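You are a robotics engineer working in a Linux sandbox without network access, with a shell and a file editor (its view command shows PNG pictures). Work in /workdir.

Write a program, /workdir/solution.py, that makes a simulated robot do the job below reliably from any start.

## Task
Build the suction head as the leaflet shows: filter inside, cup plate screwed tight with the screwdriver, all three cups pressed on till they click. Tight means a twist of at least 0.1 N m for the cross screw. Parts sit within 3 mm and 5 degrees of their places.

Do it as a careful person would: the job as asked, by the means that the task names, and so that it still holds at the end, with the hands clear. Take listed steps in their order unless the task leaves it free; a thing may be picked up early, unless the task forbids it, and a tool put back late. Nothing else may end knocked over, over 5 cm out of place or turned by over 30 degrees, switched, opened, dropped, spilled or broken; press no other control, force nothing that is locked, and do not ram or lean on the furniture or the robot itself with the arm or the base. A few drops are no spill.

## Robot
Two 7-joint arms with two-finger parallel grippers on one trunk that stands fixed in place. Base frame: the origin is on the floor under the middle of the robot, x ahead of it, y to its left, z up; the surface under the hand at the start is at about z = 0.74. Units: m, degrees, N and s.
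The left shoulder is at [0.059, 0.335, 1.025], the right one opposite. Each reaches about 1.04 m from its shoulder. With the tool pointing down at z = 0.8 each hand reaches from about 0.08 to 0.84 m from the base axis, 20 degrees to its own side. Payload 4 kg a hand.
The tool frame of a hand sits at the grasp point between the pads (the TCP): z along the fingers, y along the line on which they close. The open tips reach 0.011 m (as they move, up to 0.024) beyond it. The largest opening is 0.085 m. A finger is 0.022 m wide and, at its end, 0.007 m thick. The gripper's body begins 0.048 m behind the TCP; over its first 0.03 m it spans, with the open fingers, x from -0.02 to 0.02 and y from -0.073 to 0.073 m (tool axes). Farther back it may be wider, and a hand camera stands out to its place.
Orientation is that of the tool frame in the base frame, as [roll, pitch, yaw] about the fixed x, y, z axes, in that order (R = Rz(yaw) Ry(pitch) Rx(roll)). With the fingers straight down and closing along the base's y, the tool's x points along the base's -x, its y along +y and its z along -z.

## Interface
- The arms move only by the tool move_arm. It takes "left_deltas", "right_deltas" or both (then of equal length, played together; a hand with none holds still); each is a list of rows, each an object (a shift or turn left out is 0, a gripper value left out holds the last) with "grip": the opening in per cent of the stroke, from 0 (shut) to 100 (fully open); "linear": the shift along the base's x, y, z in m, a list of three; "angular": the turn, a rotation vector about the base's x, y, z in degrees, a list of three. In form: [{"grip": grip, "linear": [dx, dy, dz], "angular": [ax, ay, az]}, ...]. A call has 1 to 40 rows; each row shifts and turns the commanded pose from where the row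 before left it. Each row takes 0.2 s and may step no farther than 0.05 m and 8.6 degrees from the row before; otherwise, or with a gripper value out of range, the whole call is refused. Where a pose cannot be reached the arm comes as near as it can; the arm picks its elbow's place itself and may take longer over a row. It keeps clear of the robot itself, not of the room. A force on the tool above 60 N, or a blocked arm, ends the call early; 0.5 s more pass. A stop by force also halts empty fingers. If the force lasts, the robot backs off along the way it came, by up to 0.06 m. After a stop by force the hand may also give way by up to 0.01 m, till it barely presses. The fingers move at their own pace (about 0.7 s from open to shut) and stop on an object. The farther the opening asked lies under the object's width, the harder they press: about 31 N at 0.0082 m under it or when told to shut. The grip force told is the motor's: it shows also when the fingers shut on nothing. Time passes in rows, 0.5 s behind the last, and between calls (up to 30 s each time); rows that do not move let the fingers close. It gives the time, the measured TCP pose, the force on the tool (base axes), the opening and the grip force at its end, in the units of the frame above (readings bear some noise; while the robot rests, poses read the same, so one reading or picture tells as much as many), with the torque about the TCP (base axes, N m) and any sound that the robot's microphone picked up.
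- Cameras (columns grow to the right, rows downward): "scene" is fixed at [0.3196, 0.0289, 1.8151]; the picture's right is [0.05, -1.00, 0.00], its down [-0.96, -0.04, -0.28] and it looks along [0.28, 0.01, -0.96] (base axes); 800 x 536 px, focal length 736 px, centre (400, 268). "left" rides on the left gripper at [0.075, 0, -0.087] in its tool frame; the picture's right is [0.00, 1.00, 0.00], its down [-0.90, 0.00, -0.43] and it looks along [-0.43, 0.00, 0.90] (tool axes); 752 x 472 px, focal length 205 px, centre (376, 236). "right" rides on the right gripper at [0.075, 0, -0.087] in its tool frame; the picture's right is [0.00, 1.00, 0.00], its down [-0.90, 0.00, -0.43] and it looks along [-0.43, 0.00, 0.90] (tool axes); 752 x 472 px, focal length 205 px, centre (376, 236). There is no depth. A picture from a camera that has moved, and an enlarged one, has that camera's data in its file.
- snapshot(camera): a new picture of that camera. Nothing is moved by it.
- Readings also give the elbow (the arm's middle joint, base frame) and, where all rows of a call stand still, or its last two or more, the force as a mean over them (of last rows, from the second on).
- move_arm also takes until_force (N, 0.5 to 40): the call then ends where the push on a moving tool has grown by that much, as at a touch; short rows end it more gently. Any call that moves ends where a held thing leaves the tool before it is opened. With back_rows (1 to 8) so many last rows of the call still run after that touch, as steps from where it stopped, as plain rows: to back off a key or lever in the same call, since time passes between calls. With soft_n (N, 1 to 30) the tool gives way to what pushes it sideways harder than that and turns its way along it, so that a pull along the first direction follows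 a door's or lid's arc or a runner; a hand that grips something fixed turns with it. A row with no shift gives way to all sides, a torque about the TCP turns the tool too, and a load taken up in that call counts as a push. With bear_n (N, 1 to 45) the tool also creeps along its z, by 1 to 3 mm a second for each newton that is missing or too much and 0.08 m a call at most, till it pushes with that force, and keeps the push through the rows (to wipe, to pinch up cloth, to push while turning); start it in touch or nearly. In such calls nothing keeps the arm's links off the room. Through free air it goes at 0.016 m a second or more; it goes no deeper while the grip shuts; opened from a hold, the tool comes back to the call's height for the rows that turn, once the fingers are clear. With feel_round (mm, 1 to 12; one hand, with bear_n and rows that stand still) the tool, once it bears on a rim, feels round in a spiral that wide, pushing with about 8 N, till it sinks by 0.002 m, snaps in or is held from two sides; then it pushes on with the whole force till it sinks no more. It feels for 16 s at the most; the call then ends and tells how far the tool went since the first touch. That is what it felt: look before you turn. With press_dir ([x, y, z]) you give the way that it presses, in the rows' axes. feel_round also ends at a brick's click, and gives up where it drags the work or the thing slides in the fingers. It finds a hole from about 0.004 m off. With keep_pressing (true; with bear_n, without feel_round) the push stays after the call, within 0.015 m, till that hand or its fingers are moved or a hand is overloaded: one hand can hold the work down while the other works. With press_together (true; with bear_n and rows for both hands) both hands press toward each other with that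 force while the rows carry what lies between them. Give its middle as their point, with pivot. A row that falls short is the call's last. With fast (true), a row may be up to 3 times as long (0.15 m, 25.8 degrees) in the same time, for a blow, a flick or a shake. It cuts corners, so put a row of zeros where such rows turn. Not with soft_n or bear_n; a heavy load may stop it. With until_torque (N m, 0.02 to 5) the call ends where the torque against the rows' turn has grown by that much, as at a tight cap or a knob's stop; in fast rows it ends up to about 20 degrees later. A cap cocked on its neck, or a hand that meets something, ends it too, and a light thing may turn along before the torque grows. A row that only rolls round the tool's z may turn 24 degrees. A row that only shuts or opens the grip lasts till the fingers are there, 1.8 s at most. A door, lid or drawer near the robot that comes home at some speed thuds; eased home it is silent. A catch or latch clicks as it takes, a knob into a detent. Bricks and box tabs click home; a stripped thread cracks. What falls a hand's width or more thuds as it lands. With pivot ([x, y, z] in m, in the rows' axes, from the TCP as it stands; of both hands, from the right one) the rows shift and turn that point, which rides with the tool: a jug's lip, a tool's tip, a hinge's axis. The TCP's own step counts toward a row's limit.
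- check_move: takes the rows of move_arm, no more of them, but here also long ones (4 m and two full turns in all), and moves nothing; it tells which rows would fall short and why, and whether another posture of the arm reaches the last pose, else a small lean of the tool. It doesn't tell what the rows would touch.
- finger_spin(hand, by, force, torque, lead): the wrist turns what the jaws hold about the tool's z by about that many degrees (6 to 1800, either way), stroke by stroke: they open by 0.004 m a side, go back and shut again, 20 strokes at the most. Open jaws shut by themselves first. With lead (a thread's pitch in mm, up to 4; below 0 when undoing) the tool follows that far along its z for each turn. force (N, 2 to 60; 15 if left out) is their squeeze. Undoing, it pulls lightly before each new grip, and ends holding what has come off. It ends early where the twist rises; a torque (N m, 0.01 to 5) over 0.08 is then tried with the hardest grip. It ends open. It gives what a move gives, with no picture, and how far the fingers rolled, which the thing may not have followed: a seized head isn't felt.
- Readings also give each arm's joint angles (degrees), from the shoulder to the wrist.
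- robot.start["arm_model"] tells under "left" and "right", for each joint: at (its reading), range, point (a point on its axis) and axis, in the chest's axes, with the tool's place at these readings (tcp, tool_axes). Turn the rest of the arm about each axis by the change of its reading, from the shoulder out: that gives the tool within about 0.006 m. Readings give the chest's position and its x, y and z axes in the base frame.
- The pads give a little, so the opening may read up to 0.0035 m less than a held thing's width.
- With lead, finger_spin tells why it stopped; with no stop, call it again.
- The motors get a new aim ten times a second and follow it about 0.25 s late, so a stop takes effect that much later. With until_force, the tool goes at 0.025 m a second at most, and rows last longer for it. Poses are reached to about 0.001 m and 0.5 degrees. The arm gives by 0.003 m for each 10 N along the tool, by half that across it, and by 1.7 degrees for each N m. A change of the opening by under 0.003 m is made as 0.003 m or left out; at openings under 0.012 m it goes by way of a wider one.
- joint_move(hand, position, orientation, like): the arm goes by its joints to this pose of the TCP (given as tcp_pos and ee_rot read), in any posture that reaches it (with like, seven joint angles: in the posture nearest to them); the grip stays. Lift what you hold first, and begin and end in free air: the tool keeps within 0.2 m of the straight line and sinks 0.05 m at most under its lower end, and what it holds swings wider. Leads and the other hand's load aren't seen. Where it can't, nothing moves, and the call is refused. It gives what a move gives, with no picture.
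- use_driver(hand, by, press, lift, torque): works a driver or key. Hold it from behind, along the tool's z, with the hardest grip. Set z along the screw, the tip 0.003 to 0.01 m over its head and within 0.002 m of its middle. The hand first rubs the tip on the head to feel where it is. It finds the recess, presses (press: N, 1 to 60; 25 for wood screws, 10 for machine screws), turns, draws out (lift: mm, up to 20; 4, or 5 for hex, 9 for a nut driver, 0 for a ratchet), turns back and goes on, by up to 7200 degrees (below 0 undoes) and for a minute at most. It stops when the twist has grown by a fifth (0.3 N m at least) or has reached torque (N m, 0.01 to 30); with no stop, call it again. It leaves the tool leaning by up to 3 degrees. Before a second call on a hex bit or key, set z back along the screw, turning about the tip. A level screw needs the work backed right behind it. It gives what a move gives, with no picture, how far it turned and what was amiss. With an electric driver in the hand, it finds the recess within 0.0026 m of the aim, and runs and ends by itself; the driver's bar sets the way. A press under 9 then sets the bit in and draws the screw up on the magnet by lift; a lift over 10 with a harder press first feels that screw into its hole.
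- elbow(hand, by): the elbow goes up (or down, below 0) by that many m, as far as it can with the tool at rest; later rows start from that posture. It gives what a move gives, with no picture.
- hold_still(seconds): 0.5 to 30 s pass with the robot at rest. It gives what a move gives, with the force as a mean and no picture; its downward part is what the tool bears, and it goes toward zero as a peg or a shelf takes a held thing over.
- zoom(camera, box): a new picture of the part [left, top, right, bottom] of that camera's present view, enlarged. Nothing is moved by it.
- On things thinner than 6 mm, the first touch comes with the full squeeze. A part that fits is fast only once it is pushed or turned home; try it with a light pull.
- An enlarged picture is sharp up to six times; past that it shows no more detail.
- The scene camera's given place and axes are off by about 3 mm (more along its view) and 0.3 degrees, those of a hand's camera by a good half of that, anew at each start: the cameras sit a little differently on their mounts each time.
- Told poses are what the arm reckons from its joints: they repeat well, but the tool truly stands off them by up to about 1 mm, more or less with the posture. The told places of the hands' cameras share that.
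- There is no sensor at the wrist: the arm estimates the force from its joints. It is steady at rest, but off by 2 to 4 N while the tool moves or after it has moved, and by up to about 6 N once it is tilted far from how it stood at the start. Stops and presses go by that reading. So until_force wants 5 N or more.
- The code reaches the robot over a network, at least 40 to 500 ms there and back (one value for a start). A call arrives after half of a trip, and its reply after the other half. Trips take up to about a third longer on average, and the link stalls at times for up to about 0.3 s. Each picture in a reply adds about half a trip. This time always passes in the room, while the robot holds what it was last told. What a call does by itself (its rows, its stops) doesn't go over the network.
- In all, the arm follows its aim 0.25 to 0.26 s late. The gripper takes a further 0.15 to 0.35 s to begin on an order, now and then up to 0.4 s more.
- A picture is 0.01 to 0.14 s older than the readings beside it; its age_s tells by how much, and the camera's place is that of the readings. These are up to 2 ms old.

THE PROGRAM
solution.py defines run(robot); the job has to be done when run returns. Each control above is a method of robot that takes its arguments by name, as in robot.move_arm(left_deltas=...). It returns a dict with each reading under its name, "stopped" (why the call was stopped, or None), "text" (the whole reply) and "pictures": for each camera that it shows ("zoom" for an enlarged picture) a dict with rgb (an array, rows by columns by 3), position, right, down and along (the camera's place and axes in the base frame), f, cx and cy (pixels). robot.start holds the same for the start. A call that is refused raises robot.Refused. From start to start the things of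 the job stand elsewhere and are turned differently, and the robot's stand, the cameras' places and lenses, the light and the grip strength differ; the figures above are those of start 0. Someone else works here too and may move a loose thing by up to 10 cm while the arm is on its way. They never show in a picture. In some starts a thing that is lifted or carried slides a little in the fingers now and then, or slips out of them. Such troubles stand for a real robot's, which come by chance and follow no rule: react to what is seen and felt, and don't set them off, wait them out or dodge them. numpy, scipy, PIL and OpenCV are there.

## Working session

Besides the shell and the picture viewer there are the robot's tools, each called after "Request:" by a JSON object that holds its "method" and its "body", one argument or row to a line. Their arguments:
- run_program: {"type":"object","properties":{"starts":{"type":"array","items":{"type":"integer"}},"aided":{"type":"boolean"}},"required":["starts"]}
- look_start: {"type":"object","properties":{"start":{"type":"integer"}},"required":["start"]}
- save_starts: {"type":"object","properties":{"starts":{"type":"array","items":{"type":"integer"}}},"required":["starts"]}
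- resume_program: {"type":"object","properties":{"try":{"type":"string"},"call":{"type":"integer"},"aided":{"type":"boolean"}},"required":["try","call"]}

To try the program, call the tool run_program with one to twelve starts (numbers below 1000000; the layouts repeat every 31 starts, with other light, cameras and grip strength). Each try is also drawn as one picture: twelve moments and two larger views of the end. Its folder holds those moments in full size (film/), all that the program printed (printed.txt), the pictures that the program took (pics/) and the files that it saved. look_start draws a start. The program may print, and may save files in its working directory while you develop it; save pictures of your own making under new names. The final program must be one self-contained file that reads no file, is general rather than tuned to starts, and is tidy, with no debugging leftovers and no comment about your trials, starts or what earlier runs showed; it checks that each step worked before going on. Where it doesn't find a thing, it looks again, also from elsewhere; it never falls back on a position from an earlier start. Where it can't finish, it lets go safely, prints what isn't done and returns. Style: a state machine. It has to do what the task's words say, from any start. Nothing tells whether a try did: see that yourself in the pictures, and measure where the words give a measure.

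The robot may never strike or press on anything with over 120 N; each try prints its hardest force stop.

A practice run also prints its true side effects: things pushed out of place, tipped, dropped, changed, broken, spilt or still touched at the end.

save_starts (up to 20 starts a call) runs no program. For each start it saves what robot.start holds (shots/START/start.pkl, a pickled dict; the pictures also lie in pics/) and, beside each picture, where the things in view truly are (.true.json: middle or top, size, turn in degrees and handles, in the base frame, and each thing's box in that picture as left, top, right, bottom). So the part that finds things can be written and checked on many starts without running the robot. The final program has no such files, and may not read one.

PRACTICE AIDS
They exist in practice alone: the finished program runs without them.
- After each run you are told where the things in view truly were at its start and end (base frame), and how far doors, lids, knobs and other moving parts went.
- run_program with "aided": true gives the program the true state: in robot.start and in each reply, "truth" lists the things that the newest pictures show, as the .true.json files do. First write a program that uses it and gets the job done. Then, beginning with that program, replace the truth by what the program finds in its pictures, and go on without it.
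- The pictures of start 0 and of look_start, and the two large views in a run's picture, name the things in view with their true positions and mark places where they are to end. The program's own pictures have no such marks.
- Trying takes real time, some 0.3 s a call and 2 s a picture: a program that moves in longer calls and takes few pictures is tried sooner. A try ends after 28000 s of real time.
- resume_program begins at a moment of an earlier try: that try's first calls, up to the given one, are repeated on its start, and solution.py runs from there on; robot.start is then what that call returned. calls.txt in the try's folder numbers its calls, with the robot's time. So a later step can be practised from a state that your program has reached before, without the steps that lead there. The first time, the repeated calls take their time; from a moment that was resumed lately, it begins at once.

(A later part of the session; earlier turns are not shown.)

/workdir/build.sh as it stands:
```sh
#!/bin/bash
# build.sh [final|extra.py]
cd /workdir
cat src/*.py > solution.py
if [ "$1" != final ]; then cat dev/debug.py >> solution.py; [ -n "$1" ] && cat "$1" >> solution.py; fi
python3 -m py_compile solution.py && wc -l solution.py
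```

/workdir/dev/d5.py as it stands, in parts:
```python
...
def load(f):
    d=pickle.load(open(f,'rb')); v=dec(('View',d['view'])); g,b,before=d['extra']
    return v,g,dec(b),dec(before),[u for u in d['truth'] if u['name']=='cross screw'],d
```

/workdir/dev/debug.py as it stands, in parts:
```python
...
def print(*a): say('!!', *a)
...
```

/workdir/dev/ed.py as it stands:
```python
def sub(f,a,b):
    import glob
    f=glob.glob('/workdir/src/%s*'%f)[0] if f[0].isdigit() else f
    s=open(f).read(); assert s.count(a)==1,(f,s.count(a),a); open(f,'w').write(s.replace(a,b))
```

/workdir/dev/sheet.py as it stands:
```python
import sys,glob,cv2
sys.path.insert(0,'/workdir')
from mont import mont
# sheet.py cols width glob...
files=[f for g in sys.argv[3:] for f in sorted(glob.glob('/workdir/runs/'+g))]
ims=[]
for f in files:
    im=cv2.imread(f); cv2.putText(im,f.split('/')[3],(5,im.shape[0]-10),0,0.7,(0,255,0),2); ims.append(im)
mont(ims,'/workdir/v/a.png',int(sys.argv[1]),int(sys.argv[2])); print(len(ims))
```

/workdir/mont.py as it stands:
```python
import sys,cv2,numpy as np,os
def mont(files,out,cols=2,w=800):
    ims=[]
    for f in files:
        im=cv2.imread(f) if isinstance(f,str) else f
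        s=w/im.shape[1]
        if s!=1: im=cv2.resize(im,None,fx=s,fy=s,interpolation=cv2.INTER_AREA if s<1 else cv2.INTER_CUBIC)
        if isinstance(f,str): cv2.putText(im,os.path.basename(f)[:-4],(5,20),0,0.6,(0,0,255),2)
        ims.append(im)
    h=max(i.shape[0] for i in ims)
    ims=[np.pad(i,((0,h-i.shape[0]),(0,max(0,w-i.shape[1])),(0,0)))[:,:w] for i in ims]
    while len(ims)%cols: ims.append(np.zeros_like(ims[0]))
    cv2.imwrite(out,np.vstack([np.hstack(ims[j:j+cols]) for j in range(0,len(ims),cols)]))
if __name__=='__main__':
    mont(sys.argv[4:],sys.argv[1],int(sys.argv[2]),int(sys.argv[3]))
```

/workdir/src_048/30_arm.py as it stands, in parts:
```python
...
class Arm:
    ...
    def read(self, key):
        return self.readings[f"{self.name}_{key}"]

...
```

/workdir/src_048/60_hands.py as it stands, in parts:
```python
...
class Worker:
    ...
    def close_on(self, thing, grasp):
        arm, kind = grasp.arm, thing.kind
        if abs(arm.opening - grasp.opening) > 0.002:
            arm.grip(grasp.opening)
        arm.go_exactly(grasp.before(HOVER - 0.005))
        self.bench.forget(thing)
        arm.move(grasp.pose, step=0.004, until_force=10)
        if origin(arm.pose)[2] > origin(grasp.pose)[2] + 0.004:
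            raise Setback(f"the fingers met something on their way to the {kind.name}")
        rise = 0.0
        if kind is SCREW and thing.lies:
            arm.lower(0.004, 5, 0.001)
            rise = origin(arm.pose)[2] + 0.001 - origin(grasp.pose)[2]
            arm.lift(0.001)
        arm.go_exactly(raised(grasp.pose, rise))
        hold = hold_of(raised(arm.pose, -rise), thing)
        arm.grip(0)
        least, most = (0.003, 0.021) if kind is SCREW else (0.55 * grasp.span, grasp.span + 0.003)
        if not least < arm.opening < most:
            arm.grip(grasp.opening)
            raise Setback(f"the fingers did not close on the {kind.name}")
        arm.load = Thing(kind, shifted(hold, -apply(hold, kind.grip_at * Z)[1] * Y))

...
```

```bash
cd /workdir; for r in runs/050*; do echo $r; grep -e "!!" -e "grasp cup" -e closed -e "put down" -e "stop" -e heard $r/log.txt | cut -c1-170; done; python3 dev/sheet.py 4 480 '050*/dbg/*held.jpg'
```

```text
runs/050_start104
[71 104s]  grasp cup left [0.5662 0.1953 0.77  ] yaw 92 lean 10@-88 open 0.055 cost -1.8
[84 129s]   closed 0.0256 off [-0.2  0.3  0.1] q [11.2, 51.0, -15.7, 85.1, 27.1, 52.6, 48.0]
[86 132s] !! TOOK any ('left', 0.0256)
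[87 132s] !!   held cup q1.00 at [0.5662 0.1849 0.7765] tilt 67 | off [0.2 0.9 1.5] tilt 68 yaw -5.0
[94 152s]  put down [0.4041 0.0111 0.8189] yaw 75 lean 3@-107
[103 167s]  grasp cup right [ 0.4038 -0.0025  0.7662] yaw -18 lean 10@-18 open 0.058 cost 7.4
[116 191s]   closed 0.024 off [ 0.3 -0.2 -0.5] q [16.2, 53.3, -37.4, 93.7, 28.1, 48.6, 99.8]
[118 195s] !! TOOK end ('right', 0.024)
[119 195s] !!   held cup q1.00 at [ 0.3993 -0.0141  0.777 ] tilt 76 | off [ -2.7 -11.1  -2. ] tilt 90 yaw -18.0
[126 216s]  put down [0.3667 0.1083 0.8159] yaw 163 lean 2@98
[135 233s]  grasp cup left [0.3689 0.1115 0.7664] yaw 176 lean 20@-4 open 0.058 cost 7.9
[147 256s]   closed 0.024 off [0.3 0.1 0.9] q [30.3, 45.2, 3.0, 101.6, -12.9, 52.3, -14.5]
[149 260s] !! TOOK end ('left', 0.024)
[150 260s] !!   held cup q1.00 at [0.3668 0.124  0.7763] tilt 76 | off [ 2.8 12.  -2.7] tilt 90 yaw 176.0
[157 281s]  put down [ 0.3686 -0.0307  0.816 ] yaw 4 lean 8@-102
[166 296s]  grasp cup right [ 0.3691 -0.032   0.7662] yaw -159 lean 10@21 open 0.058 cost 7.5
[176 316s]   closed 0.024 off [0.1 0.  0.6] q [43.7, 44.4, 3.6, 99.6, -8.1, 45.9, -14.3]
[178 319s] !! TOOK end ('right', 0.024)
[179 319s] !!   held cup q1.00 at [ 0.3722 -0.0438  0.7764] tilt 76 | off [  3.2 -11.8  -3.6] tilt 91 yaw 21.0
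[186 337s]  put down [0.4065 0.1301 0.8154] yaw 147 lean 1@76
[195 353s]  grasp cup left [0.4037 0.1257 0.7662] yaw 132 lean 10@-48 open 0.057 cost 7.7
[207 376s]   closed 0.024 off [0.2 0.  0.3] q [37.6, 42.1, 7.4, 105.6, -3.2, 42.0, 18.7]
[209 379s] !! TOOK end ('left', 0.024)
[210 379s] !!   held cup q1.00 at [0.3931 0.1189 0.7769] tilt 79 | off [-8.9 -9.1 -3.1] tilt 90 yaw -47.0
[217 398s]  put down [0.363  0.0072 0.8155] yaw -137 lean 8@-34
[217 398s] !! DONE
runs/050_start108
[61 79s]  grasp cup right [ 0.5948 -0.1562  0.7679] yaw -168 lean 0@-180 open 0.055 cost -2.4
[69 93s]   closed 0.0267 off [-0.  -0.1 -0. ] q [23.4, 51.5, 10.0, 80.8, -10.5, 48.6, 1.9]
[71 96s] !! TOOK any ('right', 0.0265)
[72 96s] !!   held cup q1.00 at [ 0.6069 -0.1544  0.7764] tilt 77 | off [-3.1 -1.4  0.4] tilt 76 yaw -96.0
[79 115s]  put down [0.4182 0.0375 0.8176] yaw -165 lean 3@13
[88 128s]  grasp cup right [0.4321 0.0399 0.7654] yaw -90 lean 0@-180 open 0.059 cost 7.3
[100 147s]   closed 0.0253 off [0.3 0.4 0.2] q [30.3, 51.1, -24.6, 88.6, 26.5, 46.2, 24.2]
[102 150s] !! TOOK end ('right', 0.0253)
[103 150s] !!   held cup q1.00 at [0.4444 0.0397 0.777 ] tilt 73 | off [12.4 -1.3 -2. ] tilt 90 yaw -90.0
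[110 165s]  put down [0.4267 0.1717 0.8157] yaw -165 lean 2@148
[119 179s]  grasp cup right [0.4291 0.1674 0.7654] yaw -151 lean 0@-180 open 0.058 cost 7.6
[132 199s]   closed 0.0255 off [-0.2 -0.1 -0.4] q [50.4, 58.3, -6.3, 65.4, 6.4, 56.6, -27.7]
[134 202s] !! TOOK end ('right', 0.0253)
[135 202s] !!   held cup q1.00 at [0.4342 0.1561 0.7762] tilt 77 | off [  0.2 -14.9  -3.8] tilt 90 yaw -148.0
[142 219s]  put down [0.4309 0.0277 0.8144] yaw -1 lean 3@62
[151 232s]  grasp cup right [0.4196 0.0311 0.7654] yaw -165 lean 0@-180 open 0.057 cost 7.4
[164 252s]   closed 0.0248 off [ 0.2  0.2 -0.4] q [52.4, 46.8, 12.0, 93.2, -13.1, 41.4, -19.1]
[166 255s] !! TOOK end ('right', 0.0248)
[167 255s] !!   held cup q1.00 at [0.4163 0.0432 0.7769] tilt 79 | off [-3.7 12.2 -3.1] tilt 90 yaw 15.0
[174 271s]  put down [0.4087 0.1656 0.8154] yaw -59 lean 5@-158
[183 285s]  grasp cup right [0.408  0.1624 0.7654] yaw -46 lean 0@-180 open 0.057 cost 7.1
[195 304s]   closed 0.0253 off [ 0.4 -0.3  0.3] q [47.1, 57.3, -15.7, 69.7, 16.3, 55.0, 68.5]
[197 307s] !! TOOK end ('right', 0.0253)
[198 307s] !!   held cup q1.00 at [0.3991 0.1542 0.7767] tilt 79 | off [-9.9 -6.8 -2.3] tilt 90 yaw 134.0
[205 325s]  put down [0.392  0.0337 0.8156] yaw 135 lean 5@36
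[205 325s] !! DONE
runs/050_start139
[61 68s]  grasp cup right [ 0.5972 -0.1554  0.7685] yaw -168 lean 0@-180 open 0.055 cost -3.0
[74 88s]   closed 0.0248 off [-0.4  0.9  0.1] q [26.6, 52.0, 15.8, 80.5, -16.3, 49.7, 6.1]
[76 90s] !! TOOK any ('right', 0.0248)
[77 90s] !!   held cup q1.00 at [ 0.6092 -0.1522  0.7774] tilt 74 | off [-2.8 -1.2 -0.6] tilt 73 yaw -100.0
[84 107s]  put down [0.4245 0.0683 0.8171] yaw -120 lean 0@150
[93 119s]  grasp cup left [0.4336 0.0801 0.7662] yaw 153 lean 10@-27 open 0.059 cost 8.5
[107 140s]   closed 0.0592 off [0.7 0.2 0.2] q [34.6, 46.4, 2.7, 94.4, -3.7, 49.2, -3.2]
[107 140s] !! insert_filter: the fingers did not close on the cup
[127 167s]   !! lean cup q0.72 at [0.4408 0.0857 0.7568] tilt 66 | off [-0.2 -0.3  0.8] tilt 67 yaw -86.0 cpu 11
[134 192s]  grasp cup right [0.441  0.0851 0.7653] yaw -9 lean 0@-180 open 0.061 cost 7.3
[148 212s]   closed 0.0611 off [-0.6  0.4  0.1] q [41.4, 52.5, -10.9, 80.1, 11.6, 48.6, 115.9]
[148 212s] !! insert_filter: the fingers did not close on the cup
[168 239s]   !! lean cup q0.72 at [0.4365 0.0941 0.7567] tilt 66 | off [0.5 0.1 0.7] tilt 67 yaw -70.0 cpu 10
[173 256s]  grasp cup left [0.438 0.094 0.766] yaw -172 lean 10@8 open 0.061 cost 7.7
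[187 277s]   closed 0.0609 off [0.4 0.2 0.1] q [45.5, 47.5, 28.1, 98.5, -33.1, 51.8, -8.1]
[187 277s] !! insert_filter: the fingers did not close on the cup
[207 304s]   !! lean cup q0.72 at [0.4295 0.1001 0.7565] tilt 67 | off [0.5 0.1 0.5] tilt 67 yaw -52.0 cpu 10
[213 326s]  grasp cup right [0.4305 0.1006 0.7651] yaw -153 lean 0@-180 open 0.061 cost 7.6
[226 345s]    stop: stopped in row 1 (right hand): the held thing left the tool; the commanded pose is now the measured one
[226 345s]   closed 0.0269 off [ 0.  -0.2  0.3] q [59.6, 52.9, 19.3, 80.1, -20.2, 50.2, -7.9]
[228 348s] !! TOOK end ('right', 0.0235)
[229 348s] !!   held cup q1.00 at [0.4255 0.1104 0.7774] tilt 67 | off [ 1.5 13.4 -1.6] tilt 90 yaw 29.0
[236 363s]  put down [0.349  0.0078 0.8173] yaw -45 lean 7@27
[236 363s] !! DONE
12
```

```bash
cd /workdir; export OMP_NUM_THREADS=1 OPENBLAS_NUM_THREADS=1; python3 - <<'EOF'
exec(open('/workdir/dev/ed.py').read())
sub('60','(0.55 * grasp.span, grasp.span + 0.003)','(0.45 * grasp.span, grasp.span + 0.003)')
EOF
./build.sh; ls shots | tr '\n' ' '; ls shots/1 shots/1/pics; python3 - <<'EOF'
import json,glob,collections,numpy as np
H={0:(.60,.09),1:(.65,.14),2:(.60,.04),3:(.65,.14),4:(.65,.09),5:(.60,.19),6:(.60,.14),7:(.65,.09),8:(.60,-.01),9:(.60,.04),10:(.65,.04),11:(.6,.09),12:(.60,.09),13:(.65,.14),14:(.60,.14),15:(.65,.04),16:(.6,.09),17:(.6,.09),18:(.60,.09),19:(.60,.19),20:(.65,.09)}
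D=collections.defaultdict(list)
for s in range(21):
    f=glob.glob('/workdir/shots/%d/pics/*scene.true.json'%s)+glob.glob('/workdir/shots/%d/*scene.true.json'%s)
    if not f: continue
    t=json.load(open(f[0])); t=t if isinstance(t,list) else t.get('things',t)
    for u in t:
        c=u.get('centre')
        if c: D[u['name']].append((c[0]-H[s][0],c[1]-H[s][1],c[0],c[1],u.get('tilt',0),u.get('yaw',0)))
np.set_printoptions(precision=3,suppress=True)
for k,v in D.items():
    v=np.array(v); print(k,len(v),'rel',v[:,:2].min(0),v[:,:2].max(0),'abs',v[:,2:4].min(0),v[:,2:4].max(0),'tilts',collections.Counter((v[:,4]/10).round()*10),'yaw',v[:,5].min(),v[:,5].max(),'min dist',np.hypot(v[:,0],v[:,1]).min().round(3))
EOF
```

```text
2262 solution.py
0 1 10 100 101 102 103 104 105 106 107 108 109 11 110 111 112 113 12 124 125 126 127 128 129 13 130 131 132 133 134 135 136 137 138 139 14 140 141 142 143 144 15 155 156 157 158 159 16 160 161 162 163 164 165 166 167 168 169 17 170 171 172 173 174 175 18 186 187 188 189 19 190 191 192 193 194 195 196 197 198 199 2 20 200 3 31 32 33 34 35 36 37 38 39 4 40 41 42 43 44 45 46 47 48 49 5 50 51 6 62 63 64 65 66 67 68 69 7 70 71 72 73 74 75 76 77 78 79 8 80 81 82 9 93 94 95 96 97 98 99 shots/1:
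pics
start.pkl

shots/1/pics:
000_left.json
000_left.png
000_left.true.json
000_right.json
000_right.png
000_right.true.json
000_scene.json
000_scene.png
000_scene.true.json
air filter 21 rel [-0.198 -0.093] [0.143 0.187] abs [ 0.452 -0.084] [0.772 0.301] tilts Counter({np.float64(0.0): 21}) yaw -175.0 130.0 min dist 0.086
cup plate 21 rel [-0.161  0.093] [0.121 0.367] abs [0.439 0.133] [0.727 0.53 ] tilts Counter({np.float64(0.0): 21}) yaw -164.0 178.0 min dist 0.14
cross screw 40 rel [-0.169 -0.395] [0.261 0.127] abs [ 0.431 -0.328] [0.911 0.251] tilts Counter({np.float64(80.0): 40}) yaw -146.0 174.0 min dist 0.094
suction cup 63 rel [-0.155 -0.386] [0.157 0.129] abs [ 0.445 -0.312] [0.777 0.287] tilts Counter({np.float64(0.0): 60, np.float64(80.0): 2, np.float64(70.0): 1}) yaw -178.0 172.0 min dist 0.08
cross screwdriver 20 rel [-0.213 -0.262] [-0.049 -0.125] abs [ 0.387 -0.272] [0.551 0.064] tilts Counter({np.float64(0.0): 20}) yaw -123.0 -57.0 min dist 0.192
leaflet 2 rel [ 0.261 -0.02 ] [0.296 0.127] abs [0.861 0.07 ] [0.896 0.217] tilts Counter({np.float64(0.0): 2}) yaw -93.0 -89.0 min dist 0.29
```

```bash
cd /workdir; wc -l src/*; cat build.sh; ls runs | tail -20; cat src/10_geometry*
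```

```text
   152 src/10_geometry.py
   144 src/15_models.py
   230 src/20_vision.py
   278 src/30_arm.py
   333 src/40_bench.py
   242 src/50_planner.py
   481 src/60_hands.py
   205 src/70_job.py
  2065 total
#!/bin/bash
# build.sh [final|extra.py]
cd /workdir
cat src/*.py > solution.py
if [ "$1" != final ]; then cat dev/debug.py >> solution.py; [ -n "$1" ] && cat "$1" >> solution.py; fi
python3 -m py_compile solution.py && wc -l solution.py
047_start44
047_start47
047_start67
047_start73
047_start74
047_start75
048_start32
048_start33
048_start36
048_start39
048_start42
048_start45
048_start46
048_start50
049_start11
049_start15
049_start77
050_start104
050_start108
050_start139
"""Builds the suction head: filter, cup plate, two screws and three cups.

The job is a state machine (class Job). Each state finds what it needs in new
pictures, acts, checks the outcome and names the next state. Poses are 4 x 4
matrices in the base frame; lengths are in m, angles in degrees.
"""
import functools
import itertools
from collections import Counter
from contextlib import suppress
from dataclasses import dataclass, field, replace

import cv2
import numpy as np
from scipy.spatial.transform import Rotation

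X, Y, Z = np.eye(3)
TABLE = 0.74


class Setback(Exception):
    """A step did not work; its state may be tried again."""


# --------------------------------------------------------------------- geometry

def unit(v):
    v = np.asarray(v, float)
    return v / np.linalg.norm(v, axis=-1, keepdims=True)


def turn(axis, degrees):
    return rotation(unit(axis) * degrees)


def rotation(vector):
    return cv2.Rodrigues(np.radians(vector))[0]


def rotation_vector(R):
    return Rotation.from_matrix(R).as_rotvec(degrees=True)


def heading(degrees):
    return turn(Z, degrees) @ X


def bearing(v):
    return float(np.degrees(np.arctan2(v[1], v[0])))


def wrap(degrees):
    return (degrees + 180.0) % 360.0 - 180.0


def angle(a, b):
    return float(np.degrees(np.arccos(np.clip(unit(a) @ unit(b), -1, 1))))


def swing(a, b):
    """The least rotation that takes direction a to direction b."""
    axis = np.cross(a, b)
    return turn(axis, angle(a, b)) if np.linalg.norm(axis) > 1e-9 else np.eye(3)


def axes(z, x):
    """The rotation with this z axis and its x axis nearest to x."""
    z = unit(z)
    y = unit(np.cross(z, x))
    return np.column_stack([np.cross(y, z), y, z])


def pose(position=(0, 0, 0), R=np.eye(3)):
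    T = np.eye(4)
    T[:3, :3], T[:3, 3] = R, position
    return T


def origin(T):
    return T[:3, 3]


def inverse(T):
    return pose(-T[:3, :3].T @ origin(T), T[:3, :3].T)


def apply(T, points):
    return np.asarray(points, float) @ T[:3, :3].T + origin(T)


def shifted(T, by):
    return pose(by) @ T


def raised(T, by):
    return shifted(T, by * Z)


def backed(T, by):
    """The tool pose T drawn back along its fingers."""
    return T @ pose(-by * Z)


def apart(a, b):
    """The level distance between two points."""
    return float(np.hypot(*(np.asarray(a)[:2] - np.asarray(b)[:2])))


def difference(A, B):
    """The distance and the angle between two poses."""
    cosine = (np.sum(A[:3, :3] * B[:3, :3]) - 1) / 2
    return float(np.linalg.norm(origin(A) - origin(B))), float(np.degrees(np.arccos(np.clip(cosine, -1, 1))))


def near(A, B, distance, degrees):
    return all(np.less(difference(A, B), (distance, degrees)))


def tool_axes(yaw, lean=(0, 0, 0)):
    """Fingers down, turned by yaw about the vertical, then leaned by a rotation vector."""
    return rotation(lean) @ turn(Z, yaw) @ np.diag([-1.0, 1, -1])


def yaw_and_lean(R):
    lean = swing(-Z, R[:, 2])
    return bearing(-lean.T @ R[:, 0]), rotation_vector(lean)


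def ring(radius, z, centre=(0, 0), n=32, phase=0.0):
    a = np.radians(phase + np.arange(n) * 360 / n)
    return np.column_stack([centre[0] + radius * np.cos(a), centre[1] + radius * np.sin(a), np.full(n, z)])


def lathe(*profile, centre=(0, 0)):
    """A turned body as convex solids, from (z, radius) pairs."""
    rings = [ring(r, z, centre) for z, r in profile]
    return [np.vstack(pair) for pair in zip(rings, rings[1:])]


def box(xs, ys, zs):
    return np.array(list(itertools.product(xs, ys, zs)), float)


def moved(T, solids):
    return [apply(T, s) for s in solids]


def probing(pitch, rings):
    """Level offsets from the middle outward, on a grid of triangles."""
    grid = [pitch * (i * X + j * heading(60)) for i, j in itertools.product(range(-rings, rings + 1), repeat=2)]
    return sorted((p for p in grid if np.linalg.norm(p) < pitch * (rings + 0.01)), key=np.linalg.norm)
```

```bash
cd /workdir; cat src/15_models*
```

```text
# ------------------------------------------------------------- the parts' shapes
# A turned part has its origin at the end that goes into the assembly; its z runs to the other end.

HOUSING_TOP = 0.075
SCREW_HOLES = np.array([[0, 0.035, 0], [0, -0.035, 0]])
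NIPPLES = np.array([0.058 * heading(a) for a in (60, -60, 180)])
PLATE_TOP, NIPPLE_TOP, BOSS_TOP = 0.008, 0.023, 0.030
RACK_TOP, RECESS = 0.012, 0.003
FILTER_DEPTH, SCREW_TRAVEL, CUP_SEAT, LOOSE_CUP = 0.024, 0.006, 0.013, 0.021

FILTER = lathe((0, 0.016), (0.038, 0.016))
CUP = lathe((0, 0.0094), (0.012, 0.0094), (0.0162, 0.0162), (0.0178, 0.0162), (0.0213, 0.0128),
            (0.0253, 0.0173), (0.0269, 0.0173), (0.0294, 0.0144), (0.035, 0.0197), (0.036, 0.0197))
SHANK = lathe((0, 0.0022), (0.001, 0.003), (0.014, 0.003))
HEAD = lathe((0.014, 0.0055), (0.017, 0.0055), (0.0183, 0.004))
BIT = lathe((0, 0.001), (0.005, 0.0028), (0.013, 0.0028))
WINGS = [np.vstack([box((-r, r), (-w, w), [z]) for z, r, w in ((0, 6e-4, 3e-4), (0.0045, 0.0028, 3e-4), (0.013, 0.0028, 0.0012))])
         @ turn(Z, a) for a in (0, 90)]
BLADE = lathe((0.013, 0.003), (0.103, 0.003))
HANDLE = lathe((0.103, 0.0107), (0.107, 0.0128), (0.122, 0.0122), (0.138, 0.0151), (0.154, 0.0164),
               (0.188, 0.0164), (0.197, 0.0153), (0.202, 0.007))
GREEN_ENDS = lathe((0.105, 0.012), (0.121, 0.012)) + lathe((0.185, 0.016), (0.199, 0.014))
TRIANGLE = [np.vstack([ring(0.0208, z, c) for c in NIPPLES for z in (0, PLATE_TOP)])]
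BOSS = lathe((PLATE_TOP, 0.021), (BOSS_TOP, 0.021))
BRASS = [s for c in NIPPLES for s in [np.vstack([ring(0.0084, z, c, 6) for z in (PLATE_TOP, 0.0135)])]
         + lathe((0.0135, 0.0047), (NIPPLE_TOP, 0.0047), centre=c)]
PLATE_HOLES = [ring(0.0037, PLATE_TOP, c) for c in SCREW_HOLES]
PIN_HOLE = [ring(0.0034, PLATE_TOP, (0.035, 0))]

# The fixtures, from the middle of the housing's top.
SEAL = [ring(0.0235, 0.0005)]
TAPPED_HOLES = [ring(0.0032, 0, c) for c in SCREW_HOLES]
PIN = lathe((0, 0.003), (0.008, 0.003), centre=(0.035, 0))
BASE_PLATE = [box((-0.0655, 0.0655), (-0.0655, 0.0655), (-HOUSING_TOP, 0.008 - HOUSING_TOP))]
BOLTS = [s for corner in itertools.product((-0.052, 0.052), repeat=2)
         for s in lathe((-HOUSING_TOP, 0.0062), (0.013 - HOUSING_TOP, 0.0062), centre=corner)]
POST = lathe((-HOUSING_TOP, 0.032), (-0.042, 0.032))
HOUSING = lathe((-0.042, 0.048), (0, 0.048))
INLET = [box((0.04, 0.067), (-0.008, 0.008), (-0.036, -0.02))]
RACK = [box((0.024, 0.094), (-0.327, -0.127), (-HOUSING_TOP, RACK_TOP - HOUSING_TOP)),
        box((-0.022, 0.024), (-0.287, -0.167), (-HOUSING_TOP, RACK_TOP - HOUSING_TOP))]
PEGS = [s for y in (-0.155, -0.227, -0.3) for s in lathe((-0.07, 0.005), (-0.05, 0.005), centre=(0.064, y))]
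RACK_HOLES = [ring(0.003, RACK_TOP - HOUSING_TOP, (0, y)) for y in (-0.197, -0.257)]
TABLE_HALF = np.array([0.42, 0.62])

# The leaflet is a tent; it is known by the blue cups in its drawings (across, up the page).
LEAFLET = [box((-d, d), (-0.21, 0.21), (0, 0.265 * (1.08 - d / 0.0965))) for d in np.linspace(0.0965, 0.008, 12)]
LEAFLET_PRINT = np.array([(-0.091 + 0.342 * up, across, 0.94 * up - 0.011) for across, up in [
    (-0.161, 0.105), (-0.126, 0.034), (-0.09, 0.105), (-0.011, 0.115), (0.037, 0.091),
    (0.042, 0.132), (0.111, 0.143), (0.124, 0.099), (0.158, 0.082), (0.161, 0.111)]])


@dataclass(eq=False)
class Kind:
    """A kind of loose thing: its looks, how it is gripped, and how it lies on its side."""
    name: str
    count: int
    looks: list
    length: float
    width: float
    grip_at: float
    grip_depth: float
    slope: float = 0.0
    lying_height: float = 0.0
    more_solids: list = field(default_factory=list)

    @property
    def solids(self):
        return list({id(s): s for _, solids in self.looks for s in solids}.values()) + self.more_solids

    @property
    def radius(self):
        return float(np.linalg.norm(np.vstack(self.solids) - self.length / 2 * Z, axis=1).max())

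    def lying(self, foot, direction):
        tilted = axes(turn(Z, direction) @ turn(Y, -self.slope) @ X, Z)
        return pose(foot + self.lying_height * Z, tilted) @ pose(-self.length / 2 * Z)

    def leaning(self, foot, direction, slope):
        T = pose(foot, axes(turn(Z, direction) @ turn(Y, -slope) @ X, Z)) @ pose(-self.length / 2 * Z)
        return raised(T, foot[2] - apply(T, np.vstack(self.solids))[:, 2].min())

    def standing(self, foot, yaw=0.0):
        return pose(foot, turn(Z, yaw))

    def upended(self, foot, yaw=0.0):
        return pose(foot + self.length * Z, turn(Z, yaw) @ turn(X, 180))


AIR_FILTER = Kind("filter", 1, [("orange", FILTER)], length=0.038,
                  width=0.032, grip_at=0.033, grip_depth=0.006, lying_height=0.016)
CUP_PLATE = Kind("plate", 1, [("brass", BRASS), ("dark", PLATE_HOLES + PIN_HOLE)], length=BOSS_TOP,
                 width=0.042, grip_at=0.021, grip_depth=0.009, more_solids=TRIANGLE + BOSS)
SCREW = Kind("screw", 2, [("rough", SHANK + HEAD), ("grey", SHANK + HEAD)], length=0.018,
             width=0.011, grip_at=0.0157, grip_depth=0.002, slope=12, lying_height=0.0043)
SUCTION_CUP = Kind("cup", 3, [("blue", CUP)], length=0.036,
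                   width=0.039, grip_at=0.031, grip_depth=0.014, slope=16, lying_height=0.0168)
DRIVER = Kind("screwdriver", 1, [("dark", HANDLE), ("dark", BIT)], length=0.202,
              width=0.006, grip_at=0.085, grip_depth=0.007, slope=3.3, lying_height=0.0148, more_solids=BLADE)
KINDS = (AIR_FILTER, CUP_PLATE, SCREW, SUCTION_CUP, DRIVER)

# What shows of a thing in the fingers, and of a part in its seat.
HELD_LOOKS = {CUP_PLATE: CUP_PLATE.looks + [("grey", TRIANGLE)],
              SCREW: [("grey", SHANK + HEAD), ("grey", [ring(0.0044, 0.0183)])],
              DRIVER: [("grey", HANDLE), ("grey", BLADE), ("dark", BIT)]}
SEATED_LOOKS = {AIR_FILTER: [("orange", lathe((FILTER_DEPTH, 0.016), (0.038, 0.016)))],
                SCREW: [("grey", [ring(0.0044, 0.018)]), ("grey", [ring(0.0028, 0.018)]),
                        ("grey", lathe((0.014, 0.0053), (0.017, 0.0053), (0.018, 0.0044)))],
                CUP_PLATE: CUP_PLATE.looks, SUCTION_CUP: SUCTION_CUP.looks}


@dataclass(eq=False)
class Thing:
    kind: Kind
    pose: np.ndarray
    quality: float = 1.0

    def along(self, length):
        return apply(self.pose, length * Z)

    @property
    def middle(self):
        return self.along(self.kind.length / 2)

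    @property
    def axis(self):
        return self.pose[:3, 2]

    @property
    def upright(self):
        return self.axis[2] > 0.8

    @property
    def lies(self):
        return abs(self.axis[2]) < 0.8

    @property
    def solids(self):
        return moved(self.pose, self.kind.solids)

    @property
    def floor(self):
        return np.vstack(self.solids)[:, 2].min()
```

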